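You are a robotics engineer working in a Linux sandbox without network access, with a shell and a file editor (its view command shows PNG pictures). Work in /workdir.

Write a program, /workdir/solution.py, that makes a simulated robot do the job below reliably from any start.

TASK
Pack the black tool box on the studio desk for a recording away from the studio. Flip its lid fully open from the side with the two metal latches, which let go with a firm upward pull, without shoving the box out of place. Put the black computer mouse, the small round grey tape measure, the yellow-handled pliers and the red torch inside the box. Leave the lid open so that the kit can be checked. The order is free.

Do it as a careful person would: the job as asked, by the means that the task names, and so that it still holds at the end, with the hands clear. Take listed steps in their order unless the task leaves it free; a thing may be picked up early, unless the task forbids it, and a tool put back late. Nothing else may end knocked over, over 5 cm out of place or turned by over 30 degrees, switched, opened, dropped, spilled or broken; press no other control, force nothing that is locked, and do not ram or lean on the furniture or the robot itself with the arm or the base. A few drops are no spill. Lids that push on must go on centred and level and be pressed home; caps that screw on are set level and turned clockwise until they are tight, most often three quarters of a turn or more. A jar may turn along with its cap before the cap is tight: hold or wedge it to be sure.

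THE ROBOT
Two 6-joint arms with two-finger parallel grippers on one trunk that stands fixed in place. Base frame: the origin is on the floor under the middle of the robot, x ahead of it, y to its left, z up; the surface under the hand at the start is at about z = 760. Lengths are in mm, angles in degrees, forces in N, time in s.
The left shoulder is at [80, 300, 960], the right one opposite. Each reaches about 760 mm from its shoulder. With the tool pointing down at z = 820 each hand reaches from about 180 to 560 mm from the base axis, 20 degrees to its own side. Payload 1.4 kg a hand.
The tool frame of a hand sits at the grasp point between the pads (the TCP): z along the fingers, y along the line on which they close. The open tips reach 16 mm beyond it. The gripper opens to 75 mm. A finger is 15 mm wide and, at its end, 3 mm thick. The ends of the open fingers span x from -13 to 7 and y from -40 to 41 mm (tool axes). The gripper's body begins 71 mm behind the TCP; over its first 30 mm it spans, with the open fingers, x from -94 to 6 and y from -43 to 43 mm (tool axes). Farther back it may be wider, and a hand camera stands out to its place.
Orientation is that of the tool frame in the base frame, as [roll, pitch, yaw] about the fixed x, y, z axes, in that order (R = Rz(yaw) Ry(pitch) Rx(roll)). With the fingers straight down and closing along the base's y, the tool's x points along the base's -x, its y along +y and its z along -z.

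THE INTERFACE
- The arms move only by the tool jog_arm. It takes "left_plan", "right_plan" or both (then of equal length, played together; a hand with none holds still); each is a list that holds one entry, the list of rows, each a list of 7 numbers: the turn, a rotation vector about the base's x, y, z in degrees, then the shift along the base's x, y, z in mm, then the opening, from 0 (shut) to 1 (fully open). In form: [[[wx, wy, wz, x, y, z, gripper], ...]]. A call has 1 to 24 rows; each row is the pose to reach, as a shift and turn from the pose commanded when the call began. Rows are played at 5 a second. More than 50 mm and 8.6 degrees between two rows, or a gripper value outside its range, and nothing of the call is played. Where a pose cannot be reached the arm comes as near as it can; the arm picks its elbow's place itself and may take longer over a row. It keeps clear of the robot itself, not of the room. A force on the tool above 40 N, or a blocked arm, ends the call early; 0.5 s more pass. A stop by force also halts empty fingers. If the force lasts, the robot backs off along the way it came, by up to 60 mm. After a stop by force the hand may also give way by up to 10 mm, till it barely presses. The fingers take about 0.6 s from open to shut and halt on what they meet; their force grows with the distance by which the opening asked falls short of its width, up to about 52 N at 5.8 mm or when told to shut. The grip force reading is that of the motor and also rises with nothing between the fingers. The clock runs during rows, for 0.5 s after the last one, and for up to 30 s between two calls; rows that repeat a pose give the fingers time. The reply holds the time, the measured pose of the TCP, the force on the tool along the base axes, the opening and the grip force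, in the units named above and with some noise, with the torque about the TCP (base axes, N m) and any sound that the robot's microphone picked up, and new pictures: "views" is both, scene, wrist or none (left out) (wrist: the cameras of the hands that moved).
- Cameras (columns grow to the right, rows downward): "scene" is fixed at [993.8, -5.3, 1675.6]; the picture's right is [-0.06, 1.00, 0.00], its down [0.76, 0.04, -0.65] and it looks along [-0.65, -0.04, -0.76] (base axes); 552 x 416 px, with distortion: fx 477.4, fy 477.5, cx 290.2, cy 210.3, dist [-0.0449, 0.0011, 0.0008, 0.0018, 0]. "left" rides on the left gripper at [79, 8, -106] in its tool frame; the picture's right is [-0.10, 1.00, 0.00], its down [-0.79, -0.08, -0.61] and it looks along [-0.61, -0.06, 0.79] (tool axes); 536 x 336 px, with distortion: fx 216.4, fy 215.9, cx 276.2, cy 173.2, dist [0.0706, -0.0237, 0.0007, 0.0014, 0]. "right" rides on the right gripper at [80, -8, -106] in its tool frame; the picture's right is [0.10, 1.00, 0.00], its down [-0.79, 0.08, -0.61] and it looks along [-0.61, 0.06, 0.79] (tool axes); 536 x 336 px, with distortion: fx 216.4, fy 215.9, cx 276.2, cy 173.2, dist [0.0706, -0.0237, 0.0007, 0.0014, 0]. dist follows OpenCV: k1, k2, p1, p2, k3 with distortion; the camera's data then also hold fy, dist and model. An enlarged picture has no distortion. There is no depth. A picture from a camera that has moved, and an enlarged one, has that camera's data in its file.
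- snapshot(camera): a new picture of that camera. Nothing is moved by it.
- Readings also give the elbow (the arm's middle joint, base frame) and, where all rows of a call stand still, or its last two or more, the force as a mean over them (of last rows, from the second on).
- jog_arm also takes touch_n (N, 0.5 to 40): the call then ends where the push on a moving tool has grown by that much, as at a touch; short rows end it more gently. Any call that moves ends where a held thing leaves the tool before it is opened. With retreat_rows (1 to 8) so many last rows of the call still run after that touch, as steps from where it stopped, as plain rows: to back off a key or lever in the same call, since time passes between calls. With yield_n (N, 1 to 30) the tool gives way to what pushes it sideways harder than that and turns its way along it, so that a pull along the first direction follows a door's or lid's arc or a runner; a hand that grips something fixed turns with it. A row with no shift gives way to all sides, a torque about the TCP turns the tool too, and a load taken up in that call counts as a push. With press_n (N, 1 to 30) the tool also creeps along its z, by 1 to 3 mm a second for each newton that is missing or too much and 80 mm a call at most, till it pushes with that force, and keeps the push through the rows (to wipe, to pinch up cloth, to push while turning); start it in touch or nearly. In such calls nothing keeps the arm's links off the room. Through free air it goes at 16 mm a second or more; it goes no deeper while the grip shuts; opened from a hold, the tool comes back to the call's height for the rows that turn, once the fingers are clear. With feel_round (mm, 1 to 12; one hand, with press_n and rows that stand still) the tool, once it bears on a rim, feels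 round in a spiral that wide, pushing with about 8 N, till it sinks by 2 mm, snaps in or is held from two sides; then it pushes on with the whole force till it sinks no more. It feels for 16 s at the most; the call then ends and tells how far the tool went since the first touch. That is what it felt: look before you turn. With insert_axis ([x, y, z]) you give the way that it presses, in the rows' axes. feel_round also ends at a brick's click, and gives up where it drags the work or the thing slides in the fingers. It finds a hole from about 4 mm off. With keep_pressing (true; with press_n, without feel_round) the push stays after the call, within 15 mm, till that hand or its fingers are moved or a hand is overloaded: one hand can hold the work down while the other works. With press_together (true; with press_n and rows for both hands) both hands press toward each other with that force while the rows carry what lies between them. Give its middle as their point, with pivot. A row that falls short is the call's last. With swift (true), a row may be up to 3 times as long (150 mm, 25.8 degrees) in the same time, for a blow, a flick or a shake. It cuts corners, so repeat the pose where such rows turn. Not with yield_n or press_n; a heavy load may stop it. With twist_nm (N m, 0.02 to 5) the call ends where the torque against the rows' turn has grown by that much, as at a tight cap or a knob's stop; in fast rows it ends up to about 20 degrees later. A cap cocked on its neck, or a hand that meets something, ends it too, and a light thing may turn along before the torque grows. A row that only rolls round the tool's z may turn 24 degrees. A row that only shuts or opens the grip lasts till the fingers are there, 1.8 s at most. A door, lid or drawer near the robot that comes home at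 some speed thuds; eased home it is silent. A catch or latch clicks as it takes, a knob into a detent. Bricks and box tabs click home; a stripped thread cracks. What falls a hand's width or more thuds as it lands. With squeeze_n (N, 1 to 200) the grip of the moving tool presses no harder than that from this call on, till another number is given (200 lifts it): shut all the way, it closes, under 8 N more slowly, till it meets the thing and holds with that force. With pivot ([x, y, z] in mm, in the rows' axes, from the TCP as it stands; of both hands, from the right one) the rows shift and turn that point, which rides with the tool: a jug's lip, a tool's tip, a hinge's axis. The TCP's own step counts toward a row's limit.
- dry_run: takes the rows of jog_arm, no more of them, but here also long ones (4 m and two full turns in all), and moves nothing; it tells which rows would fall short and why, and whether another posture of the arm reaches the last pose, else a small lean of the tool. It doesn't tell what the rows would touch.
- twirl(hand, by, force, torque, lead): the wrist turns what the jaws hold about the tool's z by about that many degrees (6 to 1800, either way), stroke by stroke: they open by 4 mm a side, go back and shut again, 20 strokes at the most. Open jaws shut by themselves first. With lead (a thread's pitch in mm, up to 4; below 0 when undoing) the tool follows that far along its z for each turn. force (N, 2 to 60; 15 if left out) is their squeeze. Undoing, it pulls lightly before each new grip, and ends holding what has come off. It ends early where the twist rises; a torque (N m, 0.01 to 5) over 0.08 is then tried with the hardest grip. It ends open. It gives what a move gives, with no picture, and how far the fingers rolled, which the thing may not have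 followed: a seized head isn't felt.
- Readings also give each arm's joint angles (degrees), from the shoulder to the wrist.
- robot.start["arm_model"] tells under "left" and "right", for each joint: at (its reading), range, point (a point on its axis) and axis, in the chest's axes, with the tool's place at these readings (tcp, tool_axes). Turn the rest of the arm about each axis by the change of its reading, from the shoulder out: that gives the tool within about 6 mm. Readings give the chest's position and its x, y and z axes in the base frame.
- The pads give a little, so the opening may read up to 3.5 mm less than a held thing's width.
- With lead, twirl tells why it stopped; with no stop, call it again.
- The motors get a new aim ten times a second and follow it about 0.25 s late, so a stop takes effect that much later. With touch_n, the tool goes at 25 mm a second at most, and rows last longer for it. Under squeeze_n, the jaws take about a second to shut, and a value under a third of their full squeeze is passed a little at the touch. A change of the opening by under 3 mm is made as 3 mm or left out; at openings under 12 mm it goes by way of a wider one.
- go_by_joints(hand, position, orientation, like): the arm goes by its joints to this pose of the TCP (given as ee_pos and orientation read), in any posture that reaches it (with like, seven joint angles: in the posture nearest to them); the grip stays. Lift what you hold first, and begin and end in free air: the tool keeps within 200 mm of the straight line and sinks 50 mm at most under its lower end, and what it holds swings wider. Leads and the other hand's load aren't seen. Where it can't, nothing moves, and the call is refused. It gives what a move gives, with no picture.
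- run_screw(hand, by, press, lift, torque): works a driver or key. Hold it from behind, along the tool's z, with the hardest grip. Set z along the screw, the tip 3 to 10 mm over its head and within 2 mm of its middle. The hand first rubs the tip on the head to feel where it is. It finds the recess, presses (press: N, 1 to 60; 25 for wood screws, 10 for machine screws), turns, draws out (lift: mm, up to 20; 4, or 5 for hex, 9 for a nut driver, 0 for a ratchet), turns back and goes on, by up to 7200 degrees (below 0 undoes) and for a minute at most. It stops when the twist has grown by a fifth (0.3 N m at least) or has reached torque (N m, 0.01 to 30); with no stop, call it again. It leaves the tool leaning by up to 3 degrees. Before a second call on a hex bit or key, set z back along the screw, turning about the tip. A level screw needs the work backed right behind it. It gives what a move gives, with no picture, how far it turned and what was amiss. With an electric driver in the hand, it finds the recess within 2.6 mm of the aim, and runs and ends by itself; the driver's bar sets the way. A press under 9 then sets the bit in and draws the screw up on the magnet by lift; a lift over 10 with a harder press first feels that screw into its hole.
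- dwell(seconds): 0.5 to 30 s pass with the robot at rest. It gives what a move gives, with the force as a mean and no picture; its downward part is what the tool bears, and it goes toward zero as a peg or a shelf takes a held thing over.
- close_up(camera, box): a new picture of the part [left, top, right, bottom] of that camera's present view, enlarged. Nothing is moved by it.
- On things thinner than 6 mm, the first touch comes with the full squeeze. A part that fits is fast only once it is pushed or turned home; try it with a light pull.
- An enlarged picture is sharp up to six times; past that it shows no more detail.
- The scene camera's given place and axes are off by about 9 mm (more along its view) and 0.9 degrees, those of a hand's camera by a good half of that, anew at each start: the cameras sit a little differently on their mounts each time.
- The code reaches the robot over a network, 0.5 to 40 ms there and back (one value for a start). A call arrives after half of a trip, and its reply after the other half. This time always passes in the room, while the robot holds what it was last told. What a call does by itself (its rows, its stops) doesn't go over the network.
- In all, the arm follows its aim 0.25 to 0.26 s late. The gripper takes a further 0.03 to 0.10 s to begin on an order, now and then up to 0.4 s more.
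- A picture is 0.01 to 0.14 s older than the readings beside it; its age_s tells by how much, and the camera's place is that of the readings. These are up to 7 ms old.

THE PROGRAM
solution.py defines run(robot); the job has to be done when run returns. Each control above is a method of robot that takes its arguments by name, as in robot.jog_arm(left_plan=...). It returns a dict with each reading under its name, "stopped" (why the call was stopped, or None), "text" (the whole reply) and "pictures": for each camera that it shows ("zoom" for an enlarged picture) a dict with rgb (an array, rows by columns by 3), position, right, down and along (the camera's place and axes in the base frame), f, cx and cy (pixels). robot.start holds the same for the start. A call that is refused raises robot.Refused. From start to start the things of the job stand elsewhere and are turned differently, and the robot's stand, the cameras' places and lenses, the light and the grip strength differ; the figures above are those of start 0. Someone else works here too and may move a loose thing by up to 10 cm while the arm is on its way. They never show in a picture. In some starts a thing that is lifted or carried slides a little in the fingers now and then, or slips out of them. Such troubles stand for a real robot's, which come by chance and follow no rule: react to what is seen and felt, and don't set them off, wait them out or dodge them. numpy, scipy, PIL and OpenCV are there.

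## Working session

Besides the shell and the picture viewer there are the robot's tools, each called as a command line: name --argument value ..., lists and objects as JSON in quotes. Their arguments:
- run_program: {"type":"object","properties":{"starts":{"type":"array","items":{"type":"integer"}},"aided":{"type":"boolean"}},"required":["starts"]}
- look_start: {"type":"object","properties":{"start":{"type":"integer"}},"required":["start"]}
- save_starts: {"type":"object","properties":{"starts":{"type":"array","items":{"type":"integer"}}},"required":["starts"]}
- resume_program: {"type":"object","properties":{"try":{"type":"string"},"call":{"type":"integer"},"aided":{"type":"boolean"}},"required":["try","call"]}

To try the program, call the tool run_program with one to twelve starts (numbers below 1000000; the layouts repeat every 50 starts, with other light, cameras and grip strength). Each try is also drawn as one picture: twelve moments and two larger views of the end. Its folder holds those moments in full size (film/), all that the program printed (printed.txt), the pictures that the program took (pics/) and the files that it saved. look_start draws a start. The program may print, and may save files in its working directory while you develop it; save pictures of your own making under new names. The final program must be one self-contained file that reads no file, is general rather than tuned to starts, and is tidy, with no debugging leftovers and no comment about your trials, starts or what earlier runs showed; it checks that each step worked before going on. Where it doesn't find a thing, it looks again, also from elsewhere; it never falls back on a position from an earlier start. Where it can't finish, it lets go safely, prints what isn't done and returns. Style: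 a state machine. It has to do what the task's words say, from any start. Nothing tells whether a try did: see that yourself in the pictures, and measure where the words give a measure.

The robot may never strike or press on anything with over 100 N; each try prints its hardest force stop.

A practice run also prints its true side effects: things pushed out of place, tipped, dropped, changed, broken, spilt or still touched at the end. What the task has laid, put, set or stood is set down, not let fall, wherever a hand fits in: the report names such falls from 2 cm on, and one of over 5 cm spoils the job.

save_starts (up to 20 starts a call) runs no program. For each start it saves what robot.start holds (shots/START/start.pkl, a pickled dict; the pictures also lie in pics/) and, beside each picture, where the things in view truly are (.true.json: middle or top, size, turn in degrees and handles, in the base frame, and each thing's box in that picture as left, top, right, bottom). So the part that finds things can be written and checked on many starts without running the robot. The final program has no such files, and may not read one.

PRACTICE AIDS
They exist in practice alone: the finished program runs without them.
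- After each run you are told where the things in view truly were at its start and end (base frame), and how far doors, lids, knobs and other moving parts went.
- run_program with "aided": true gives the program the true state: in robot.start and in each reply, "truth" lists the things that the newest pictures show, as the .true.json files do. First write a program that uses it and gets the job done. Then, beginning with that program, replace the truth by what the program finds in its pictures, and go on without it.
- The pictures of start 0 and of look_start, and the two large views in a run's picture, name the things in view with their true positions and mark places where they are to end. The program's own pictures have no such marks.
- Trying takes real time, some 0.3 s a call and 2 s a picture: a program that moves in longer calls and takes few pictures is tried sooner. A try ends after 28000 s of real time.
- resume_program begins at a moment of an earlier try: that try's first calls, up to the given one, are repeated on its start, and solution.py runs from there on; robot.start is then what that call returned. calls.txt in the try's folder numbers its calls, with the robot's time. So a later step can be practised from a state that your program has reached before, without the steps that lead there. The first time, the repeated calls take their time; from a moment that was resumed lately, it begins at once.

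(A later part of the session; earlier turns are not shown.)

run_program --starts '[89,75,70]' --aided true

```text
start 89: the program ran to its end; ended at 918 s after 446 calls; force stops 0; side effects: tape measure was let fall 2 cm into its place; torch was let fall 4 cm into its place; picture: runs/065_start89/film.png
truly, at the start (base frame, mm): tool box lid middle [631.0, 84.0, 927.0], turned to -0.0 degrees (shut 0.0, open 105.0); computer mouse middle [532.0, -290.0, 779.0], turned 33.0 degrees; tool box middle [630.0, 84.0, 821.0], turned 87.0 degrees; tape measure middle [359.0, 272.0, 793.0], turned -84.0 degrees; pliers middle [297.0, -259.0, 768.0], turned 142.0 degrees; torch middle [266.0, -14.0, 782.0], turned -99.0 degrees; notepad middle [430.0, 480.0, 764.0], turned -90.0 degrees; tumbler middle [540.0, -460.0, 806.0], turned -90.0 degrees; water bottle middle [640.0, 440.0, 866.0], turned -90.0 degrees; lid middle [640.0, 440.0, 970.0], turned -90.0 degrees; mug middle [570.0, -580.0, 807.0], turned -30.0 degrees; controller stop key middle [720.0, -302.0, 794.0], slid to -0.0 (shut 0.0, open 3.0); controller undo key middle [720.0, -336.0, 794.0], slid to -0.0 (shut 0.0, open 3.0); controller play key middle [720.0, -268.0, 794.0], slid to -0.0 (shut 0.0, open 3.0); controller bounce key middle [720.0, -370.0, 794.0], slid to -0.0 (shut 0.0, open 3.0); controller record key middle [720.0, -234.0, 794.0], slid to -0.0 (shut 0.0, open 3.0)
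truly, at the end (base frame, mm): tool box lid middle [427.0, 102.0, 977.0], turned to 105.0 degrees (shut 0.0, open 105.0); computer mouse middle [613.0, 23.0, 783.0], turned -11.0 degrees; tool box middle [602.0, 102.0, 821.0], turned 90.0 degrees; tape measure middle [675.0, -16.0, 797.0], turned -99.0 degrees; pliers middle [604.0, 202.0, 792.0], turned -60.0 degrees; torch middle [571.0, 198.0, 786.0], turned -97.0 degrees; notepad middle [430.0, 480.0, 764.0], turned -90.0 degrees; lid middle [640.0, 440.0, 970.0], turned -90.0 degrees; tumbler middle [540.0, -460.0, 806.0], turned -90.0 degrees; mug middle [570.0, -580.0, 807.0], turned -30.0 degrees; water bottle middle [640.0, 440.0, 866.0], turned -90.0 degrees
truly, parts that move: tool box lid turns from 0 (shut) to 105 (open) degrees: -0 at the start, -0 to 105 on the way, 105 at the end; controller stop key slides from 0 (shut) to 3 (open) mm: -0 at the start, -0 to -0 on the way, -0 at the end; controller undo key slides from 0 (shut) to 3 (open) mm: -0 at the start, -0 to -0 on the way, -0 at the end; controller play key slides from 0 (shut) to 3 (open) mm: -0 at the start, -0 to -0 on the way, -0 at the end; controller bounce key slides from 0 (shut) to 3 (open) mm: -0 at the start, -0 to -0 on the way, -0 at the end; controller record key slides from 0 (shut) to 3 (open) mm: -0 at the start, -0 to -0 on the way, -0 at the end; controller arm key slides from 0 (shut) to 3 (open) mm: -0 at the start, -0 to -0 on the way, -0 at the end; interface mute key slides from 0 (shut) to 3 (open) mm: -0 at the start, -0 to -0 on the way, -0 at the end

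  spot 3 False tape measure [-2.2  2.8  5.8] 0.39 true z [ 0. 67.] tilt 1 [  6.9  -4.  175. ]
pliers Packing left [ -0.7  38.1   4.1 -58.3  64.2 146.8  37.4  77.5 -52.4  14.    7.3] -23.44 loss 2.33 fall 33.65
  hover [ 2.4 -4.4  0.6] 0.46 rival [-13.3 -20.6   0.7] 0.48 true z [-2. 17.] tilt 1 [-4.3  4.6 -0.9]
  hover [-0.1 -6.9  1.5] 0.35 rival [-19.  -26.2  -0.7] 0.4 true z [-2. 17.] tilt 1 [-2.3  8.3 -1.9]
  down [-2.1  0.7 -3.1] dz 3.78 60.94
  grip 54.8 [-1.3 -2.1 -2.6]
  over 54.8 true z [138. 222.] tilt 24 
  call 346 the left forearm leant on something, up to 6 N
  set 54.8 [ 2.5 -0.2 14.3] true z [15. 97.] tilt 23 
  call 348 the left forearm leant on something, up to 5 N
  call 349 the left forearm leant on something, up to 5 N
  left true z [-1. 64.] tilt 24 [  3.6  -8.9 -11.2]
  spot 2 True pliers [  7.1   0.5 347.1] 0.48 true z [-1. 64.] tilt 24 [-3.6 -9.5  1.8]
  spot 3 True pliers [  6.2   0.9 346.4] 0.47 true z [-1. 64.] tilt 24 [-2.7 -9.8  2.4]
  spot 4 True pliers [  8.2   2.7 350.2] 0.43 true z [-1. 64.] tilt 24 [ -4.6 -11.7  -1.4]
  spot 2 True pliers [ 18.6  13.8 333. ] 0.36 true z [-1. 64.] tilt 24 [-15.1 -22.7  15.8]
  spot 3 True pliers [-44.3  51.  502.7] 0.45 true z [-1. 64.] tilt 24 [  47.9  -59.9 -153.9]
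  spot 4 True pliers [-48.6  49.4 140.5] 0.43 true z [-1. 64.] tilt 24 [  52.2  -58.3 -151.6]
  spot 2 False pliers [-53.7 179.6 320.6] 0.32 true z [-1. 64.] tilt 24 [ 57.2 171.5  28.2]
  spot 3 False pliers [-284.5  248.9  497.8] 0.35 true z [-1. 64.] tilt 24 [ -71.9  102.2 -149. ]
  spot 4 False pliers [-301.3  247.1  503.9] 0.3 true z [-1. 64.] tilt 24 [ -55.1  104.  -155. ]
tape measure Packing right [  -0.2   45.5   -6.7    0.7   86.2 -119.2  -38.1   55.9   72.7   50.   -16.5] -6.14 loss 4.57 fall 33.01
  hover [ 6. 14. -4.] 0.23 rival [  8.   20.9 -12.9] 0.34 true z [ 0. 67.] tilt 1 [  0.8 -18.  179. ]
  hover [-2.3  8.2  0.8] 0.16 rival [ 11.9  22.5 163.7] 0.32 true z [ 0. 67.] tilt 1 [  9.1 -12.2 174.2]
  down [-0.8  0.3  0. ] dz 0.46 52.37
  grip 32.3 [-0.8  1.9  0.6]
  over 32.3 true z [159. 236.] tilt 14 
  set 32.3 [0.  0.8 0.6] true z [ 39. 118.] tilt 16 
  left true z [ 4. 71.] tilt 1 [  22.6   -4.2 -173.1]
  spot 2 True tape measure [ 18.    2.4 188.7] 0.41 true z [ 4. 71.] tilt 1 [ 4.6 -6.5 -1.7]
  spot 3 True tape measure [18.1  2.3  9.7] 0.41 true z [ 4. 71.] tilt 1 [  4.5  -6.5 177.2]
== 438 finish t 888
box fit [-14.    1.6  -1. ] 102.34 0.31 0.16
== 446 done t 918
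The kit is in the box and the lid is open.

start 75: the program ran to its end; ended at 935 s after 458 calls; force stops 0; side effects: none; picture: runs/065_start75/film.png
truly, at the start (base frame, mm): tool box lid middle [518.0, 65.0, 927.0], turned to -0.0 degrees (shut 0.0, open 105.0); computer mouse middle [463.0, -347.0, 779.0], turned -165.0 degrees; tool box middle [519.0, 65.0, 821.0], turned -95.0 degrees; tape measure middle [215.0, -1.0, 793.0], turned -151.0 degrees; pliers middle [216.0, -258.0, 768.0], turned 88.0 degrees; torch middle [273.0, -244.0, 782.0], turned -90.0 degrees; notepad middle [380.0, 430.0, 764.0], turned -90.0 degrees; tumbler middle [490.0, -510.0, 806.0], turned -90.0 degrees; controller play key middle [670.0, -318.0, 794.0], slid to -0.0 (shut 0.0, open 3.0); controller record key middle [670.0, -284.0, 794.0], slid to -0.0 (shut 0.0, open 3.0); controller stop key middle [670.0, -352.0, 794.0], slid to -0.0 (shut 0.0, open 3.0); controller arm key middle [670.0, -250.0, 794.0], slid to -0.0 (shut 0.0, open 3.0); controller undo key middle [670.0, -386.0, 794.0], slid to -0.0 (shut 0.0, open 3.0); water bottle middle [590.0, 390.0, 866.0], turned -90.0 degrees; controller bounce key middle [670.0, -420.0, 794.0], slid to -0.0 (shut 0.0, open 3.0); lid middle [590.0, 390.0, 970.0], turned -90.0 degrees
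truly, at the end (base frame, mm): tool box lid middle [679.0, 39.0, 977.0], turned to 105.0 degrees (shut 0.0, open 105.0); computer mouse middle [545.0, 160.0, 783.0], turned -15.0 degrees; tool box middle [506.0, 60.0, 821.0], turned -97.0 degrees; tape measure middle [541.0, 66.0, 797.0], turned -87.0 degrees; pliers middle [216.0, -258.0, 768.0], turned 88.0 degrees; torch middle [458.0, -40.0, 786.0], turned 102.0 degrees; notepad middle [380.0, 430.0, 764.0], turned -90.0 degrees; lid middle [590.0, 390.0, 970.0], turned -90.0 degrees; tumbler middle [490.0, -510.0, 806.0], turned -90.0 degrees; water bottle middle [590.0, 390.0, 866.0], turned -90.0 degrees; mug middle [520.0, -630.0, 807.0], turned -30.0 degrees
truly, parts that move: tool box lid turns from 0 (shut) to 105 (open) degrees: -0 at the start, -0 to 105 on the way, 105 at the end; controller play key slides from 0 (shut) to 3 (open) mm: -0 at the start, -0 to -0 on the way, -0 at the end; controller record key slides from 0 (shut) to 3 (open) mm: -0 at the start, -0 to -0 on the way, -0 at the end; controller stop key slides from 0 (shut) to 3 (open) mm: -0 at the start, -0 to -0 on the way, -0 at the end; controller arm key slides from 0 (shut) to 3 (open) mm: -0 at the start, -0 to -0 on the way, -0 at the end; controller undo key slides from 0 (shut) to 3 (open) mm: -0 at the start, -0 to -0 on the way, -0 at the end; controller bounce key slides from 0 (shut) to 3 (open) mm: -0 at the start, -0 to -0 on the way, -0 at the end; interface mute key slides from 0 (shut) to 3 (open) mm: -0 at the start, -0 to -0 on the way, -0 at the end
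0.4  90.6  -6.8 -11.3] 21.91 loss 0.0 fall 1.34
  hover [-1.2 -4.5  2.1] 0.32 rival [ 0.1 -0.   0. ] 0.32 true z [ 0. 67.] tilt 1 [-4.1  7.8 -1.8]
  hover [ 0.5 -3.1 -4. ] 0.3 rival [   1.5    0.1 -172. ] 0.31 true z [ 0. 67.] tilt 1 [-5.4  8.   3.5]
  down [-1.   0.2  0.4] dz -0.53 113.13
  grip 32.0 [-0.3  0.1  0.8]
  over 32.0 true z [132. 203.] tilt 9 
  set 32.0 [-1.6  0.3 -1.4] true z [ 4. 77.] tilt 10 
  left true z [ 4. 71.] tilt 1 [-8.4  9.6  2.4]
  spot 2 True tape measure [ -3.9  -2.2 184.1] 0.5 true z [ 4. 71.] tilt 1 [ -4.6  11.9 178.3]
== 353 find t 721
  spot 2 False pliers [-1.5  3.8 -0.8] 0.71 true z [-2. 17.] tilt 1 [14.7  4.5  1.6]
pliers Packing left None -inf loss inf fall False
mouse Packing right [  -0.5   12.4    4.    -0.4   77.8 -102.    17.    23.5   73.4   40.   -21.4] 13.32 loss 0.0 fall 20.99
  hover [0.1 3.  3.7] 0.43 rival [ 1.1 -1.   3.7] 0.48 true z [ 0. 38.] tilt 0 [5.9 9.8 6.5]
  hover [-4.1 -2.  -0.1] 0.25 rival [  81.    92.8 -177. ] 0.37 true z [ 0. 38.] tilt 0 [10.  12.5  7.3]
  down [ 1.1 -3.   1.5] dz -1.87 103.11
  grip 62.0 [ 1.9 -4.5  4. ]
  over 62.0 true z [119. 222.] tilt 37 
  set 62.0 [-0.6 -0.  -1.4] true z [-11.  92.] tilt 37 
  left true z [ 4. 42.] tilt 0 [-8.   7.2 -9.4]
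  spot 2 True mouse [  5.1  -4.1 -15.3] 0.44 true z [ 4. 42.] tilt 0 [-13.1  11.3   5.8]
  spot 3 True mouse [ 1.5 -6.3 -7.6] 0.48 true z [ 4. 42.] tilt 0 [-9.5 13.5 -1.9]
== 402 find t 803
  spot 2 False pliers [ -0.2  -7.7 360.7] 0.67 true z [-2. 17.] tilt 1 [14.9 12.2  0.9]
pliers Packing left None -inf loss inf fall False
== 411 find t 819
  spot 2 False pliers [  -3.1   -4.8 -361.6] 0.5 true z [-2. 17.] tilt 1 [18.  17.   2.5]
  spot 3 False pliers [   0.3    7.  -360.4] 0.66 true z [-2. 17.] tilt 1 [14.6  5.1  1.2]
pliers Packing left None -inf loss inf fall False
== 424 find t 849
  spot 2 False pliers [  0.7   0.6 359.6] 0.66 true z [-2. 17.] tilt 1 [13.9  4.6  1.6]
pliers Packing left None -inf loss inf fall False
== 432 find t 867
  spot 2 False pliers [ -7.6 -14.4  -0.1] 0.55 true z [-2. 17.] tilt 1 [21.4 18.9  1.8]
  spot 3 False pliers [ -4.4 -18.2  -1.9] 0.53 true z [-2. 17.] tilt 1 [18.3 22.8  3.5]
pliers Packing left None -inf loss inf fall False
== 443 find t 889
  spot 2 False pliers [   3.1    1.4 -358.8] 0.62 true z [-2. 17.] tilt 1 [15.2 21.3  2.3]
pliers Packing left None -inf loss inf fall False
== 451 finish t 905
box fit [-0.7  1.5  1.4] 107.85 0.37 0.2
== 458 done t 935
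Not done: the pliers is not in the box.

start 70: the program ran to its end; ended at 1412 s after 725 calls; force stops 1, the hardest at 40 N; side effects: computer mouse was let fall 3 cm into its place; picture: runs/065_start70/film.png
truly, at the start (base frame, mm): tool box lid middle [599.0, 170.0, 927.0], turned to -0.0 degrees (shut 0.0, open 105.0); computer mouse middle [658.0, -110.0, 779.0], turned -123.0 degrees; tool box middle [598.0, 170.0, 821.0], turned 88.0 degrees; tape measure middle [435.0, 231.0, 793.0], turned -111.0 degrees; pliers middle [454.0, -237.0, 768.0], turned -141.0 degrees; torch middle [396.0, -13.0, 782.0], turned -87.0 degrees; tumbler middle [640.0, -360.0, 806.0], turned -90.0 degrees; mug middle [670.0, -480.0, 807.0], turned -30.0 degrees; notepad middle [530.0, 580.0, 764.0], turned -90.0 degrees; water bottle middle [740.0, 540.0, 866.0], turned -90.0 degrees; controller bounce key middle [820.0, -270.0, 794.0], slid to -0.0 (shut 0.0, open 3.0); controller undo key middle [820.0, -236.0, 794.0], slid to -0.0 (shut 0.0, open 3.0); controller stop key middle [820.0, -202.0, 794.0], slid to -0.0 (shut 0.0, open 3.0)
truly, at the end (base frame, mm): tool box lid middle [407.0, 204.0, 977.0], turned to 105.0 degrees (shut 0.0, open 105.0); computer mouse middle [522.0, -203.0, 779.0], turned -140.0 degrees; tool box middle [581.0, 190.0, 821.0], turned 85.0 degrees; tape measure middle [563.0, 84.0, 807.0], turned -96.0 degrees; pliers middle [603.0, 77.0, 772.0], turned -65.0 degrees; torch middle [563.0, 237.0, 783.0], turned 60.0 degrees; notepad middle [530.0, 580.0, 764.0], turned -90.0 degrees
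truly, parts that move: tool box lid turns from 0 (shut) to 105 (open) degrees: -0 at the start, -0 to 105 on the way, 105 at the end; controller bounce key slides from 0 (shut) to 3 (open) mm: -0 at the start, -0 to -0 on the way, -0 at the end; controller undo key slides from 0 (shut) to 3 (open) mm: -0 at the start, -0 to -0 on the way, -0 at the end; controller stop key slides from 0 (shut) to 3 (open) mm: -0 at the start, -0 to -0 on the way, -0 at the end; controller level fader slides from 0 (shut) to 70 (open) mm: 35 at the start, 35 to 35 on the way, 35 at the end; controller play key slides from 0 (shut) to 3 (open) mm: -0 at the start, -0 to -0 on the way, -0 at the end; controller record key slides from 0 (shut) to 3 (open) mm: -0 at the start, -0 to -0 on the way, -0 at the end; controller arm key slides from 0 (shut) to 3 (open) mm: -0 at the start, -0 to -0 on the way, -0 at the end
  adrift left [ 1.1  0.7 -1. ]
  adrift right [ 0.1 -1.3 -2.2]
box fit [-0.1  2.3  0.5] 105.88 0.34 0.24
== 621 find t 1196
  spot 2 False mouse [ 20.5  10.6 149.4] 0.42 true z [ 0. 38.] tilt 0 [ -12.9  -13.8 -163. ]
  spot 3 False mouse [ 17.8   5.6 344.7] 0.63 true z [ 0. 38.] tilt 0 [-10.2  -8.8   1.7]
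mouse Packing left [ -0.5  47.5  20.  -15.2  89.7 104.1  12.   71.6  96.    8.3 -11.1] -13.53 loss 3.7 fall 33.52
  call 639 the left forearm leant on something, up to 5 N
  call 640 the left forearm leant on something, up to 5 N
  hover [-2.8  2.1 -2.7] 0.31 rival [ 132.5   65.7 -266.3] 0.44 true z [ 0. 38.] tilt 0 [ -7.4 -10.9   4.4]
  call 643 the left forearm leant on something, up to 14 N
  call 647 the left forearm leant on something, up to 4 N
  hover [-14.   14.    2.3] 0.21 rival [111.   71.6 -26.5] 0.44 true z [ 0. 38.] tilt 0 [  3.9 -22.8  -0.5]
  call 650 the left forearm leant on something, up to 5 N
== 650 find t 1256
  spot 2 False mouse [ 0.1  2.2 -3.5] 0.54 true z [ 0. 38.] tilt 0 [-10.2 -11.    5.3]
mouse Packing left [ -0.6  43.7  20.  -14.6  87.4 107.6  14.4  78.5  84.5  10.9  -9.8] -15.43 loss 3.48 fall 33.78
  hover [  0.2 -12.9  -3.9] 0.31 rival [  23.8   18.5 -290.5] 0.41 true z [ 0. 38.] tilt 0 [-10.4   1.9   9.3]
  call 663 the left forearm leant on something, up to 6 N
  hover [ 1.1 -1.2 -0. ] 0.19 rival [  95.7   73.1 -220.6] 0.45 true z [ 0. 38.] tilt 0 [-11.3  -8.8   5.7]
  down [-1.2  0.7 -0.2] dz 1.12 53.27
  grip 41.3 [-17.1   9.5   0.5]
pick: the mouse is not in the hand
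== 671 recover t 1296
box fit [-0.7  5.7 -0.8] 103.48 0.36 0.2
== 681 find t 1321
  spot 2 False mouse [ 19.7  -8.4 -10.6] 0.57 true z [ 0. 38.] tilt 0 [-9.9 -8.6  2.2]
mouse Staging right [ -0.5   4.7  -0.8   0.2  90.  431.9 -99.5   6.9] -19.01 loss 8.0 fall 0.0
  hover [0.  1.4 2.5] 0.53 rival [  81.    87.4 -228.5] 0.35 true z [ 0. 38.] tilt 0 [-10.  -10.   -0.2]
  hover [ 1.4 -3.1  1.1] 0.35 rival [  98.2   81.6 -195. ] 0.38 true z [ 0. 38.] tilt 0 [-11.3  -6.9  -1.3]
  down [ 0.4 -2.9  2.8] dz -2.8 53.84
  grip 60.0 [ 0.4 -2.5  2.8]
  call 704 STOP row 7 (right hand): the held thing left the tool
pick: the mouse has slipped
== 704 recover t 1372
  slipped at [ 544.1 -197.1  835.9] 0.0 true z [ 0. 38.] tilt 0 [-22.2  -1.6  21.6]
  adrift left [-0.1  0.1 -1.1]
  adrift right [ 1.7 -0.1  1.1]
box fit [-1.1  2.5 -0.4] 103.41 0.32 0.14
== 718 finish t 1393
box fit [ 8.6  2.2 -0.4] 105.86 0.34 0.23
== 725 done t 1412
Not done: the mouse is not in the box.
```

```bash
cd /workdir; head -52 runs/065_start89/printed.txt | cut -c1-170; echo; head -42 runs/065_start75/printed.txt | cut -c1-170
```

```text
== 0 survey t 0
matches 1206 box [625.8  85.9  86.8] 0.63
brink 222.78 -3.2
pliers [ 289.9 -266.5  142.1] 0.82 [ 7.1  7.5 -0.1]
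torch [261.  -14.1 262. ] 0.78 [ 5.   0.1 -1. ]
mouse [ 531.1 -287.5  125.4] 0.65 [ 0.9 -2.5 -2.4]
tape measure [354.3 273.2  95.2] 0.65 [   4.7   -1.2 -179.2]
== 48 unlatch t 85
lift left 18 [ -0.5  -6.7 -26.6 -14.6   0.1] 17 Knock [   1.2    7.8    8.4 -123.4] 9
  call 91 STOP row 4 (left hand): the held thing left the tool
92 blow 0 width 0.0 | lid 2.4 z 1 10 box [14.4 -6.2] 2.0
unlatch: the carry bar is not in the hand
== 93 recover t 187
  adrift left [ 1.2 -0.7  0.9]
  adrift right [-0.1  0.  -1.8]
box fit [14.2 12.3  1.3] 2.89 0.43 0
== 106 unlatch t 204
lift left 18 [ -0.7  -8.7 -27.2 -15.1  -0.2] 16 Knock [  -0.6    8.6    8.1 -121.1] 9
123 set back [ 6.4 16.7  1.4] latched False | lid 2.4 z 1 10 box [14.2 -5.6] 2.0
box fit [ 2.7 -3.7 -0.1] 4.0 0.4 0.12
== 129 open_lid t 258
lift left 103 [ -0.4  -8.9 -27.2  15.4   0.8] 13 None
146 lifted 22.4 [ 2.2 -3.7 24.5] | lid 79.0 z 1 205 box [18.1 29.6] 2.0
151 left | lid 105.0 z 1 199 box [17.1 28.6] 3.0
box fit [-30.3   6.    3.6] 105.32 0.34 0.2
157 end | lid 105.0 z 1 199 box [18.8 27.4] 3.0
pliers Staging right [   0.5    4.     0.1   -2.7   90.   283.6 -255.5 -125.2] -30.56 loss 12.51 fall 0.0
  hover [-1.1 -0.5 -0.6] 0.67 rival [-0.2 -0.1  0.1] 0.67 true z [-2. 17.] tilt 1 [8.1 8.  0.5]
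  hover [ 0.2  1.2 -0.1] 0.6 rival [ -0.1  -0.1 360.2] 0.6 true z [-2. 17.] tilt 1 [7.9 6.8 0.6]
  down [ 0.4 -0.4  1.7] dz -1.76 138.48
  grip 50.2 [ 1.1 -2.5  2.3]
  over 50.2 true z [69. 88.] tilt 1 
  set 50.2 [0.7 0.4 1.8] true z [-1. 17.] tilt 1 
  left true z [-2. 17.] tilt 1 [-1.3 -1.9  0.2]
  spot 2 False pliers [ -0.8  -3.5 360.9] 0.73 true z [-2. 17.] tilt 1 [-0.5  1.6 -0.7]
pliers Packing left [ -0.8  40.6  -3.6 -60.3  44.1 146.1  37.3  78.2 -57.9  18.7   3.3] -24.76 loss 0.85 fall 32.62
  hover [ 5.1 -2.   0.5] 0.42 rival [-15.3 -23.4   0.4] 0.44 true z [-2. 17.] tilt 1 [-5.6  3.5 -1.2]
  hover [ 1.3 -4.8  0.3] 0.35 rival [-17.3 -26.5   0.2] 0.39 true z [-2. 17.] tilt 1 [-1.8  6.3 -1. ]
== 202 find t 419
  spot 2 False pliers [ 1.3  1.4 -0.4] 0.62 true z [-2. 17.] tilt 1 [-1.8  0.2 -0.3]
torch Packing left [  0.4 -24.  -15.9 -52.   58.  109.5  34.5  96.5  74.5  12.5 -12.6] -20.56 loss 3.41 fall 38.27
  hover [-2.1 -1.6  0.3] 0.49 rival [-0.1 -0.  -0. ] 0.49 true z [ 0. 44.] tilt 0 [ 7.1  1.6 -1.3]
  hover [0.4 0.6 0.3] 0.5 rival [0.1 0.  0.1] 0.5 true z [ 0. 44.] tilt 0 [ 6.6  1.  -1.5]
  down [ 0.7  1.1 -1.5] dz 1.33 150.19
  grip 28.1 [0.2 0.8 0.7]
  over 28.1 true z [130. 266.] tilt 36 
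  set 28.1 [ 1.7 -1.4  7.7] true z [  7. 141.] tilt 35 
  left true z [ 4. 48.] tilt 0 [ 5.3 17.  -1.4]
  spot 2 True torch [  0.7  15.4 358.8] 0.59 true z [ 4. 48.] tilt 0 [ 4.6  1.6 -0.2]
mouse Packing right [  -0.5  -16.1  -12.2   13.9   35.  -111.1   -2.1   69.9   80.3   49.3  -10.5] -8.66 loss 3.18 fall 34.19
  hover [-2.4  2.3  0.5] 0.51 rival [-3.5 -3.  -8.1] 0.43 true z [ 0. 38.] tilt 0 [ 3.3 -4.8 -2.9]
  hover [ 0.6 -0.3  0.5] 0.51 rival [ 0.   0.1 -0.1] 0.51 true z [ 0. 38.] tilt 0 [ 2.7 -4.5 -3.5]

== 0 survey t 0
matches 591 box [525.1  52.4 262.7] 0.6
brink 183.75 -4.8
pliers [ 202.8 -266.4   87.2] 0.71 [13.2  8.4  0.8]
torch [ 268.4 -251.8  268.6] 0.78 [4.6 7.8 1.4]
mouse [ 459.7 -359.9  281.9] 0.67 [ 3.3 12.9  3.1]
tape measure [220.3  -4.3 208.7] 0.55 [-5.3  3.3  0.3]
== 48 unlatch t 86
lift left 18 [ 0.1 -8.2 10.6 36.2 -2.8] 14 Flick [  2.9   6.6   9.  -86.7] 8
95 blow 0 width 17.9 | lid 29.7 z 1 105 box [ -4.2 -22.7] 1.0
112 set back [-19.3   2.7   0.2] latched False | lid 2.1 z 1 8 box [ -4.5 -20.7] 0.0
box fit [0.3 3.1 0.8] 4.0 0.38 0.2
== 118 open_lid t 225
lift left 20 [  0.6 -17.2   7.7  32.5  -1.7] 14 (array([  2.1,  -4.5,   0.6,   6. ,  -7. ,  22. , -90.8]), 22)
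  call 126 heard: click
open_lid: the lid does not come up
== 135 recover t 276
box fit [ 1.8  4.6 -0. ] 0.08 0.39 0
== 145 unlatch t 293
lift left 18 [  0.2 -10.4   9.6  31.5  -2.2] 15 Flick [ -2.5  11.9  12.  -82.8] 4
  call 176 STOP row 2 (left hand): the held thing left the tool
unlatch: the carry bar is not in the hand
== 176 recover t 363
  adrift left [ 0.9 -0.1 -0.3]
  adrift right [ 0.1 -0.  -0. ]
box fit [-36.9   1.5   3. ] 1.07 0.36 0
box fit [-40.5   0.5   1.1] 2.51 0.48 0
== 193 unlatch t 392
lift left 18 [  0.  -11.3   9.5  28.   -0.7] 16 Flick [  0.6  13.9  20.  -82.5] 0
215 set back [-6.5 -2.1 -1.3] latched False | lid 2.1 z 1 8 box [  7.6 -10. ] -2.0
box fit [-6.5 -2.3 -0.1] 0.96 0.36 0.22
== 221 open_lid t 457
lift left 20 [  0.3 -13.5  10.6  36.3   0.1] 14 (array([  1.7,  22.2,   7.3,   2.5,  -7.3,  22.5, -90.7]), 22)
239 lifted 20.7 [-1.7  0.9 -2.4] | lid 19.1 z 1 70 box [  7.6 -10. ] -2.0
242 under [-0.2 -0.3  1.9] | lid 20.0 z 1 73 box [  7.6 -10. ] -2.0
246 left | lid 19.9 z 1 73 box [  7.6 -10. ] -2.0
249 pushed [ 2.6 -3.2 15.2] | lid 105.0 z 1 199 box [  6.9 -12.1] -2.0
box fit [-6.1 -1.8  0.2] 106.7 0.34 0.22
258 end | lid 105.0 z 1 199 box [  6.9 -12.1] -2.0
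pliers Packing left None -inf loss inf fall False
torch Packing right [  0.5  -2.5  -0.9 -14.6  90.   45.6 -18.4  15.4 -81.   -2.6   5.2] 22.97 loss 0.0 fall 0.08
  hover [ 0.3 -0.3  0.6] 0.57 rival [ 0.  -0.1  0.1] 0.57 true z [ 0. 44.] tilt 0 [4.2 8.1 0.8]
```

```bash
cd /workdir; n=$(grep -n "== 621" runs/065_start70/printed.txt | cut -d: -f1); head -$n runs/065_start70/printed.txt | cut -c1-150 | grep -v "^  adrift\|^box fit"
```

```text
== 0 survey t 0
matches 1106 box [599.1 182.6 269.3] 0.59
brink 324.3 -2.0
pliers [ 470.6 -232.8  220.5] 0.8 [-16.6  -4.2  -1.5]
torch [399.8  -5.9 274.9] 0.73 [-3.8 -7.1 -1.9]
mouse [662.7 -98.2 329. ] 0.47 [ -4.7 -11.8  -2. ]
tape measure [434.1 240.6 249.9] 0.67 [ 0.9 -9.6 -0.9]
== 48 find t 86
  spot 2 False mouse [ 4.4  0.9 -7.1] 0.55 true z [ 0. 38.] tilt 0 [ -9.1 -12.7   5.2]
tape measure Staging left [  -0.2  -18.5    3.2    0.3   84.9  394.  -159.1  186.4] -7.64 loss 11.0 fall 0.0
  hover [ 0.8 -0.9  2.3] 0.32 rival [-0.  -0.  -0.1] 0.32 true z [ 0. 67.] tilt 1 [ 0.1 -8.7 -3.2]
  hover [-4.8  6.2 -1.6] 0.31 rival [-40.5 104.5 -80.8] 0.24 true z [ 0. 67.] tilt 1 [  5.4 -15.4  -0.2]
  down [ 0.1 -0.6  0.8] dz -0.75 119.61
  grip 32.2 [ 0.3 -0.5  1.1]
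  over 31.7 true z [ 44. 117.] tilt 4 
  set 31.7 [ 1.9 -3.  14.3] true z [ 0. 70.] tilt 4 
  left true z [ 0. 67.] tilt 1 [-9.  -7.8 -2.3]
  spot 2 False tape measure [ -1.5  -1.1 175.5] 0.44 true z [ 0. 67.] tilt 1 [  -7.5   -6.7 -177.7]
== 96 unlatch t 212
lift left 18 [ -0.1  -3.  -17.6 -10.9  -0.7] 18 Knock [  -4.1    9.8   11.4 -127.6] 9
143 blow 0 width 21.6 | lid 2.3 z 1 9 box [13.9 12.1] -1.0
  call 146 heard: click
171 blow 1 width 22.1 | lid 18.0 z 1 66 box [ 12.4 -36.9] -1.0
  call 174 STOP row 10 (left hand): the held thing left the tool
unlatch: the carry bar is not in the hand
== 175 recover t 347
== 192 unlatch t 378
lift left 18 [ -0.3  -2.7 -24.6 -15.    0.7] 17 Knock [-5.2 -7.   6.6 97.8] 8
  call 200 heard: click
  call 220 STOP row 3 (right hand): the force on the tool passed its limit at 40 N
  call 220 heard: click
221 blow 1 width 18.7 | lid -0.0 z 1 1 box [20.9 40.5] -1.0
unlatch: the hands were stopped short
== 225 recover t 443
== 238 unlatch t 461
lift left 18 [ -0.4  -1.3 -11.   -9.7  -0.6] 18 Knock [-2.2 -1.2  0.8 16.3] 8
266 blow 0 width 22.1 | lid 4.2 z 1 16 box [13.6 20.3] -2.0
285 set back [-23.   11.9  -0.5] latched False | lid 2.1 z 1 8 box [13.6 20.3] -2.0
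== 293 open_lid t 574
lift left 103 [  0.3  -6.1 -18.3  15.2   3.8] 15 None
307 lifted 22.3 [-3.3  0.2  3.8] | lid 99.4 z 1 204 box [13.1 21.6] -2.0
313 left | lid 105.0 z 1 199 box [13.1 21.6] -2.0
319 end | lid 105.0 z 1 199 box [13.1 21.6] -2.0
pliers Packing right [   0.6   -0.2   -1.8  -21.    81.  -100.2  -22.    19.7  105.7   31.2  -34.3] -12.78 loss 6.49 fall 35.72
  hover [ 0.  -1.  -0.3] 0.67 rival [-0.1  0.1 -0.1] 0.67 true z [-2. 17.] tilt 1 [-16.6  -3.2  -1.3]
  hover [ 1.1  0.3 -0.3] 0.63 rival [-0.  -0.1 -0. ] 0.63 true z [-2. 17.] tilt 1 [-17.7  -3.6  -1. ]
  down [0.9 1.4 3. ] dz -3.03 70.88
  grip 53.3 [1.1 2.6 3.4]
  over 53.3 true z [105. 210.] tilt 42 
  set 53.3 [ 1.6 -4.  -1.5] true z [-10.  87.] tilt 40 
  left true z [ 2. 21.] tilt 1 [-12.8 -18.5  -8.8]
  spot 2 True pliers [ -3.2  -2.6 353.1] 0.73 true z [ 2. 21.] tilt 1 [ -9.6 -16.   -1.9]
torch Packing left [ -0.5 -14.5  25.5  14.   76.3  88.5  33.   69.8  91.2  17.4  -8. ] -9.36 loss 5.85 fall 34.3
  hover [-5.9 10.8 -0.6] 0.19 rival [-33.2 -48.4  -4.2] 0.54 true z [-11.  53.] tilt 36 [-32.9 -55.9  -8.3]
== 371 find t 744
  spot 2 False torch [-35.7 -40.5  -5.5] 0.56 true z [-11.  53.] tilt 36 [-3.1 -4.6 -3.4]
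mouse Packing right [  -0.5   30.3   18.9    5.5   70.4 -115.5   -4.8   66.3   77.    43.1  -15.7] -9.53 loss 9.2 fall 33.93
  hover [ 1.5 -0.  -1.7] 0.36 rival [114.4  -9.2 -51.2] 0.45 true z [ 0. 38.] tilt 0 [-10.6 -12.6   6.9]
  hover [  9.4 -14.   -1.5] 0.34 rival [ 13.7  -4.4 -25.9] 0.46 true z [ 0. 38.] tilt 0 [-19.1   1.3   7.3]
== 393 find t 784
  spot 2 False mouse [-2.4 -1.4  7. ] 0.55 true z [ 0. 38.] tilt 0 [ -7.3 -11.3  -1.1]
tape measure Packing right [  -0.5   12.3   -1.5    0.    77.7 -115.2    4.1   61.1   75.9   44.1  -11.9] 9.4 loss 0.0 fall 22.24
  hover [ 0.4  2.  -4. ] 0.26 rival [-23.1  42.  353.3] 0.26 true z [ 0. 67.] tilt 1 [  -7.9   -8.6 -173.7]
  hover [-0.6  5.   1.3] 0.28 rival [-17.5  -1.4 349.3] 0.28 true z [ 0. 67.] tilt 1 [  -6.9  -11.7 -179. ]
  down [-1.7  1.4 -2.2] dz 2.52 108.95
  grip 32.2 [-0.7  0.8  0.4]
  over 31.9 true z [120. 218.] tilt 30 
  set 31.7 [-1.8 -4.4  6.7] true z [  7. 105.] tilt 31 
  left true z [ 3. 91.] tilt 24 [ -17.5  -23.  -178.2]
  spot 2 True tape measure [-76.1 -29.9  10.6] 0.3 true z [ 3. 91.] tilt 24 [ 58.6   6.9 171.1]
  spot 3 True tape measure [-21.1 -22.3  -3. ] 0.3 true z [ 3. 91.] tilt 24 [   3.6   -0.7 -175.3]
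  spot 4 True tape measure [-19.4  -6.2  -1.6] 0.28 true z [ 3. 91.] tilt 24 [   1.9  -16.8 -176.7]
  spot 2 True tape measure [-64.3 121.  181.7] 0.27 true z [ 3. 91.] tilt 24 [  46.7 -144.     0.1]
  spot 3 True tape measure [-58.5 202.1  -3.4] 0.29 true z [ 3. 91.] tilt 24 [  41.   134.9 -174.8]
  spot 4 True tape measure [-68.1  63.1 185. ] 0.29 true z [ 3. 91.] tilt 24 [ 50.6 -86.1  -3.2]
  spot 2 False tape measure [  63.9 -186.4  -52.7] 0.39 true z [ 3. 91.] tilt 24 [ -81.4  163.4 -125.5]
  spot 3 False tape measure [  63.3 -186.   116. ] 0.4 true z [ 3. 91.] tilt 24 [-80.8 163.   65.8]
  spot 4 False tape measure [  69.  -187.3  -48.1] 0.38 true z [ 3. 91.] tilt 24 [ -86.5  164.3 -130.2]
torch Packing left [ -0.5  36.9  29.2 -39.9  66.   11.8  34.1  73.6  68.4  10.8  -7.6] -8.68 loss 4.21 fall 29.23
  hover [-0.7  2.6  1. ] 0.53 rival [-0.1 -0.1 -0.1] 0.53 true z [-11.  53.] tilt 36 [-2.3 -7.1 -4.4]
  hover [-1.1 -0.5 -0.1] 0.47 rival [ 0.   0.1 -0. ] 0.47 true z [-11.  53.] tilt 36 [-1.3 -6.6 -4.3]
  down [-0.3 -0.2 -5. ] dz 3.54 136.32
  grip 29.0 [ 0.1 -1.2 -0.5]
  over 29.0 true z [121. 239.] tilt 75 
  set 29.0 [ 1.2 -0.1  4.2] true z [ -2. 111.] tilt 76 
  left true z [-9. 55.] tilt 72 [-10.7  -5.4  -3.5]
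  spot 2 True torch [-6.4  6.2  0.7] 0.69 true z [-9. 55.] tilt 72 [ -4.3 -11.6  -4.2]
mouse Staging right [  -0.5   31.9   16.1   -1.4   90.   497.3 -190.9  -42.8] -34.51 loss 23.91 fall 0.0
  hover [-2.   1.6 -0.4] 0.33 rival [  89.2  -86.8 -313. ] 0.43 true z [ 0. 38.] tilt 0 [ -5.3 -12.9  -0.7]
  hover [ 6.6 13.5 -4. ] 0.34 rival [ -61.9 -112.3 -320. ] 0.4 true z [ 0. 38.] tilt 0 [-13.5 -25.1   3. ]
  down [ 1.  -0.2  0.1] dz -0.63 34.42
  grip 61.2 [ 1.5 -0.9  1.3]
  over 61.2 true z [ 63. 102.] tilt 0 
  set 61.2 [-1.   0.2 -0.2] true z [-1. 39.] tilt 1 
  left true z [ 0. 38.] tilt 0 [ -8.2 -11.1  -1. ]
  spot 2 False mouse [  1.9  -2.  355.3] 0.56 true z [ 0. 38.] tilt 0 [-10.1  -9.1   3.6]
mouse Packing left [ -0.5  49.6  19.7 -14.   90.  108.3  10.4  74.7  96.    9.7 -11.4] -13.68 loss 4.67 fall 33.79
  hover [ 4.2 -8.8 -3.6] 0.27 rival [120.3  91.4 -38.9] 0.44 true z [ 0. 38.] tilt 0 [-14.3  -0.3   7.3]
== 563 find t 1083
  spot 2 False mouse [-0.9  0.8 -0.9] 0.52 true z [ 0. 38.] tilt 0 [-9.2 -9.8  4.6]
mouse Packing left [ -0.5  46.4  18.8 -16.6  88.  100.4  13.9  77.8  92.6  11.4 -10.4] -13.63 loss 4.25 fall 33.28
  hover [ 3.9 -4.7 -4. ] 0.29 rival [  -0.7  107.6 -293.9] 0.38 true z [ 0. 38.] tilt 0 [-13.1  -5.1   8.6]
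  hover [-7.3 -4.5  1.9] 0.21 rival [  97.7   62.8 -282. ] 0.43 true z [ 0. 38.] tilt 0 [-1.9 -5.3  2.6]
== 579 find t 1115
  spot 2 False mouse [ 3.  -1.9 -2. ] 0.42 true z [ 0. 38.] tilt 0 [-12.2  -8.    6.6]
  spot 3 False mouse [  89.3   29.9 -306. ] 0.33 true z [ 0. 38.] tilt 0 [-98.4 -39.7 -49.4]
  spot 4 False mouse [ 0.3 -1.3  3.2] 0.48 true z [ 0. 38.] tilt 0 [-9.4 -8.6  1.4]
mouse Packing left [ -0.5  46.2  20.  -15.8  84.8 103.1  13.6  78.2  88.7  10.9 -10. ] -13.98 loss 4.54 fall 32.55
  hover [ 4.2 -0.5  1.7] 0.32 rival [  63.    51.6 -232.9] 0.43 true z [ 0. 38.] tilt 0 [-13.7  -8.   -0.3]
  hover [-4.1  2.3 -4. ] 0.19 rival [ 115.3   46.7 -243.9] 0.46 true z [ 0. 38.] tilt 0 [ -5.8 -10.8   5.2]
  down [-1.1 -1.2 -0.9] dz 0.95 59.11
  grip 55.4 [-5.7  1.4 -0.3]
  call 606 STOP row 3 (left hand): the held thing left the tool
pick: the mouse has slipped
== 606 recover t 1169
  call 607 STOP row 3 (left hand): the held thing left the tool
  slipped at [ 482.1 -183.   823.6] 5.5 true z [ 0. 38.] tilt 0 [ 16.1 -10.5 -12.8]
== 621 find t 1196
```

```bash
cd /workdir/dev; export OMP_NUM_THREADS=1 OPENBLAS_NUM_THREADS=1; cat t82.py; python3 t82.py 065_start75 left 108-134 | cut -c1-200; echo; python3 t82.py 065_start70 left 140-150 | cut -c1-200;  python3 t82.py 065_start70 left 194-204 | cut -c1-200
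```

```text
import pickle,sys,numpy as np
np.set_printoptions(precision=2,suppress=True,linewidth=220)
st,log=pickle.load(open('../runs/%s/log.pkl'%sys.argv[1],'rb')); base=pickle.load(open('../runs/%s/ckpt.pkl'%sys.argv[1],'rb'))[0][0]
s=sys.argv[2]
for rng in sys.argv[3:]:
  a,b=map(int,rng.split('-'))
  for c in range(a,b+1):
    n,kw,r=log[c-1-base]
    T={t['name']:t for t in r.get('truth',[])}
    lid=(T['tool box lid']['now'] if 'tool box lid' in T else '', T['tool box']['centre'] if 'tool box' in T else '')
    if n!='jog_arm': print(c,n,lid); continue
    p=kw.get(s+'_plan')
    print(c,kw.get('squeeze_n'),len(p[0]) if p else '-',np.round(p[0][-1],0) if p else '',*[r.get(s+k) for k in ('_ee_pos','_orientation','_force','_torque','_gripper_width')],*lid,'CLICK'*('click' in r['text']),'STOP'*bool(r['stopped']))
  print()
108 10 6 [  4.   6.  -1. -19.   8. -43.   0.] [497.6, 73.4, 961.9] [-174.3, -7.2, -98.9] [2.7, -0.8, 1.7] [0.11, 0.04, 0.15] 22.2 1.9 [499.0, 72.0, 822.0]  
109 10 3 [0. 0. 0. 0. 0. 0. 0.] [497.7, 73.4, 962.0] [-174.3, -7.2, -98.9] [2.7, -0.3, 1.4] [0.12, 0.12, 0.12] 22.2 1.9 [499.0, 72.0, 822.0]  
110 10 3 [0. 0. 0. 0. 0. 0. 1.] [501.0, 72.4, 961.4] [-173.2, -7.4, -99.2] [4.5, -1.7, 2.1] [0.12, 0.04, 0.07] 50.3 2.0 [499.0, 72.0, 822.0]  
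111 10 3 [ 0. -3. -0. -7.  6. 25.  1.] [493.2, 76.7, 983.8] [-171.2, -7.1, -100.0] [6.4, -1.6, 2.3] [-0.01, 0.01, -0.01] 50.3 2.1 [499.0, 72.0, 822.0]  
112 snapshot (2.1, [499.0, 72.0, 822.0])
113 10 14 [  24.  -35.  -89. -191.   62.  139.    1.] [301.3, 137.8, 1127.1] [-171.5, 30.6, 166.8] [1.4, 0.8, -0.4] [-0.1, -0.02, -0.01] 74.9 2.1 [499.0, 72.0, 822.0]  
114 snapshot (2.1, [499.0, 72.0, 822.0])
115 None -  [301.2, 137.7, 1127.1] [-171.5, 30.6, 166.8] [1.4, -0.2, 0.6] [-0.08, -0.07, 0.02] 74.9 2.1 [499.0, 72.0, 822.0]  
116 snapshot (2.1, [499.0, 72.0, 822.0])
117 dwell (2.1, [499.0, 72.0, 822.0])
118 dwell (2.1, [499.0, 72.0, 822.0])
119 None -  [300.8, 137.6, 1127.0] [-171.6, 30.6, 166.7] [0.6, -0.5, 1.0] [-0.06, 0.0, 0.0] 74.9 2.1 [499.0, 72.0, 822.0]  
120 None -  [300.8, 137.6, 1127.0] [-171.6, 30.6, 166.7] [1.4, 0.5, 1.0] [-0.05, 0.01, -0.04] 74.9 2.1 [499.0, 72.0, 822.0]  
121 10 9 [  7.   9.  46. -25. 292. -45.   1.] [277.0, 432.2, 1082.3] [179.1, 22.6, -151.8] [4.4, 1.1, 3.8] [0.01, 0.03, 0.05] 74.9 2.1 [499.0, 72.0, 822.0]  
122 None -  [276.2, 431.8, 1081.9] [179.1, 22.5, -151.7] [2.4, 0.3, 2.5] [0.02, 0.03, 0.03] 74.9 2.1 [499.0, 72.0, 822.0]  
123 None -  [276.2, 431.8, 1081.8] [179.1, 22.5, -151.7] [2.6, 0.5, 2.7] [0.08, 0.0, 0.05] 74.9 2.1 [499.0, 72.0, 822.0]  
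124 10 20 [ -37.   18.   50.  220. -350.  -99.    1.] [493.6, 84.3, 985.0] [-174.0, -16.4, -99.7] [0.9, 1.6, 0.6] [0.03, 0.03, -0.07] 51.1 2.1 [499.0, 72.0, 822.0]  
125 200 7 [  1.  -0.   0.   4.  -8. -30.   1.] [498.1, 77.4, 960.8] [-173.7, -16.5, -99.7] [4.9, 1.1, 5.5] [0.17, 0.11, -0.06] 51.1 1.7 [499.0, 72.0, 822.0]  
126 200 3 [ 1.  1.  0. -3.  3. -8.  0.] [495.6, 77.7, 955.2] [-174.6, -16.3, -99.2] [-3.4, 2.7, 1.6] [0.01, 0.03, -0.09] 28.1 -0.0 [499.0, 72.0, 822.0] CLICK 
127 2 5 [0. 0. 0. 0. 0. 0. 0.] [496.8, 77.4, 955.0] [-174.4, -16.2, -99.2] [-5.7, 2.6, 0.7] [-0.1, -0.06, -0.04] 22.6 -0.0 [499.0, 72.0, 822.0]  
128 200 3 [0. 0. 0. 0. 0. 0. 0.] [496.8, 77.4, 955.0] [-174.5, -16.1, -99.3] [-5.9, 3.1, 0.6] [-0.16, -0.05, -0.08] 22.2 -0.0 [499.0, 72.0, 822.0]  
129 18 5 [-5. -1. -0. 13. -9. 46.  0.] [498.9, 78.3, 959.1] [180.0, -16.1, -97.6] [-1.6, 0.3, -6.5] [-0.06, 0.08, 0.08] 22.2 0.0 [499.0, 72.0, 822.0]  
130 18 5 [-1. -3. -0.  4. -1. 19.  0.] [498.8, 78.2, 959.6] [-179.7, -16.2, -97.7] [4.7, -0.8, -6.8] [-0.06, 0.32, 0.01] 22.2 0.0 [499.0, 72.0, 822.0]  
131 18 5 [-0.  1. -0.  0. -1. -5.  0.] [498.9, 78.3, 959.4] [-179.7, -16.2, -97.7] [4.4, -1.2, -5.6] [-0.03, 0.31, 0.03] 22.2 0.0 [499.0, 72.0, 822.0]  
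132 18 5 [-0. -0.  0. -1.  0.  2.  0.] [498.9, 77.9, 959.6] [-179.7, -16.2, -97.7] [-1.5, 1.4, -10.2] [-0.13, 0.3, 0.01] 22.2 0.0 [499.0, 72.0, 822.0]  
133 18 2 [  2.   6.   0. -10.   5. -27.   0.] [498.3, 78.6, 958.6] [-179.8, -16.1, -97.6] [-2.6, 0.3, -4.9] [0.05, -0.02, 0.0] 22.2 -0.0 [499.0, 72.0, 822.0]  
134 18 13 [  3.  -4.   0.  -6.   6. -21.   0.] [496.7, 77.4, 956.4] [-175.0, -16.6, -99.2] [8.4, -1.5, 2.3] [-0.09, 0.24, -0.15] 22.2 -0.0 [499.0, 72.0, 822.0]  


140 None -  [588.4, 174.1, 963.5] [-160.5, -4.1, -88.8] [5.7, -0.8, 7.1] [0.18, 0.33, 0.05] 22.1 -0.0 [587.0, 173.0, 822.0]  
141 None -  [588.4, 174.1, 963.5] [-160.5, -4.1, -88.8] [6.8, -1.7, 6.9] [0.16, 0.15, 0.07] 22.1 -0.0 [587.0, 173.0, 822.0]  
142 None 4 [ -5. -24.   0.  29. -13.  80.   0.] [581.8, 180.4, 975.8] [-150.2, -3.6, -88.9] [-2.4, 1.5, -6.5] [-0.2, -0.63, -0.01] 21.6 2.3 [586.0, 184.0, 822.0]  
143 snapshot (2.3, [586.0, 184.0, 822.0])
144 None -  [581.8, 180.4, 975.5] [-150.3, -3.5, -88.9] [-8.5, 2.4, -8.4] [-0.01, -0.59, 0.13] 21.6 2.3 [586.0, 184.0, 822.0]  
145 18 2 [ 2.  1.  1. -6. 11. -3.  0.] [581.7, 181.5, 975.8] [-150.2, -3.4, -88.7] [8.0, -0.5, -1.7] [0.07, 0.03, 0.06] 21.6 2.4 [586.0, 184.0, 822.0]  
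146 18 22 [  1.  17.  -1.  -6.  -3. -55.   0.] [586.4, 181.2, 967.2] [-160.2, -2.6, -88.2] [-14.2, 2.4, -2.0] [0.2, -0.43, -0.01] 22.1 -0.0 [586.0, 184.0, 822.0] CLICK 
147 18 3 [0. 0. 0. 0. 0. 0. 0.] [586.4, 180.5, 967.3] [-160.2, -2.6, -88.3] [-4.9, 1.5, 0.6] [0.19, -0.21, 0.0] 22.1 -0.0 [586.0, 184.0, 822.0]  
148 200 2 [-0. -1. -1. -5.  5. 11.  1.] [586.8, 179.1, 969.8] [-159.8, -4.2, -88.6] [7.3, -0.7, 3.3] [0.07, 0.07, 0.04] 50.2 -0.0 [586.0, 184.0, 822.0]  
149 200 3 [  1.   2.   0.  -4.   2. -10.   0.] [583.6, 179.1, 967.6] [-160.7, -4.2, -89.0] [1.6, -0.8, 0.7] [0.02, 0.05, 0.04] 28.3 -0.0 [586.0, 184.0, 822.0]  
150 2 5 [ 0.  0. -0.  0.  0.  0.  0.] [585.8, 178.9, 968.3] [-160.2, -4.4, -88.9] [2.2, -1.4, 1.7] [0.03, -0.12, 0.09] 22.3 -0.0 [586.0, 184.0, 822.0]  

194 None -  [295.2, 426.2, 1086.0] [-177.7, 26.1, -146.8] [1.4, 1.6, 2.4] [-0.05, -0.03, 0.02] 74.6 2.1 [633.0, 182.0, 822.0]  
195 10 19 [ -40.   -7.   51.  330. -243.  -96.    1.] [625.0, 184.0, 993.4] [-153.5, -4.7, -89.8] [11.0, -0.6, 3.4] [0.0, 0.11, -0.09] 49.7 2.1 [633.0, 182.0, 822.0]  
196 10 1 [ 1.  0. -0.  0.  3.  1.  1.] [624.3, 185.2, 995.5] [-153.7, -4.4, -90.1] [-13.4, 0.9, -4.8] [-0.01, -0.1, 0.07] 49.7 2.1 [633.0, 182.0, 822.0]  
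197 200 6 [ -0.  -0.   0.  12.  -2. -28.   1.] [632.6, 183.3, 974.2] [-153.8, -4.3, -90.1] [-2.3, 1.6, 4.1] [-0.01, 0.14, -0.01] 49.9 1.7 [633.0, 182.0, 822.0]  
198 200 3 [  1.   2.   0.  -5.   2. -12.   0.] [631.9, 184.1, 969.5] [-154.2, -4.1, -90.0] [5.8, -0.1, 6.3] [0.06, 0.17, 0.04] 27.8 1.7 [633.0, 182.0, 822.0]  
199 2 5 [-0.  0.  0.  0.  0.  0.  0.] [631.9, 184.2, 968.4] [-154.3, -4.1, -90.0] [3.1, -0.3, 4.9] [0.04, 0.06, 0.04] 22.3 1.7 [633.0, 182.0, 822.0]  
200 200 3 [ 0.  0. -0.  0.  0.  0.  0.] [633.6, 183.7, 965.6] [-154.4, -4.2, -89.5] [5.6, -0.6, 5.4] [-0.03, 0.25, 0.09] 21.8 -0.0 [633.0, 182.0, 822.0] CLICK 
201 18 6 [ -4. -15.   1.  10.  -7.  73.   0.] [632.0, 183.1, 971.0] [-148.8, -4.6, -89.7] [9.1, -0.6, -6.3] [-0.17, -0.22, -0.1] 21.4 0.0 [633.0, 182.0, 822.0]  
202 18 5 [-1. -5.  0. -1. -1. 17.  0.] [627.8, 183.5, 972.5] [-146.1, -4.6, -89.7] [6.3, 0.0, -8.9] [-0.18, -0.29, -0.06] 21.1 0.0 [629.0, 183.0, 822.0]  
203 18 5 [-0. -2. -0.  1. -1.  9.  0.] [627.0, 184.1, 973.0] [-145.6, -4.7, -89.7] [9.2, -0.8, -8.7] [-0.15, -0.24, -0.06] 21.1 0.1 [628.0, 183.0, 822.0]  
204 18 5 [-0. -0.  0. -0.  0.  1.  0.] [626.9, 184.0, 973.0] [-145.6, -4.5, -89.7] [11.0, -0.7, -8.9] [-0.09, -0.17, -0.08] 21.1 0.1 [628.0, 183.0, 822.0]  
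```

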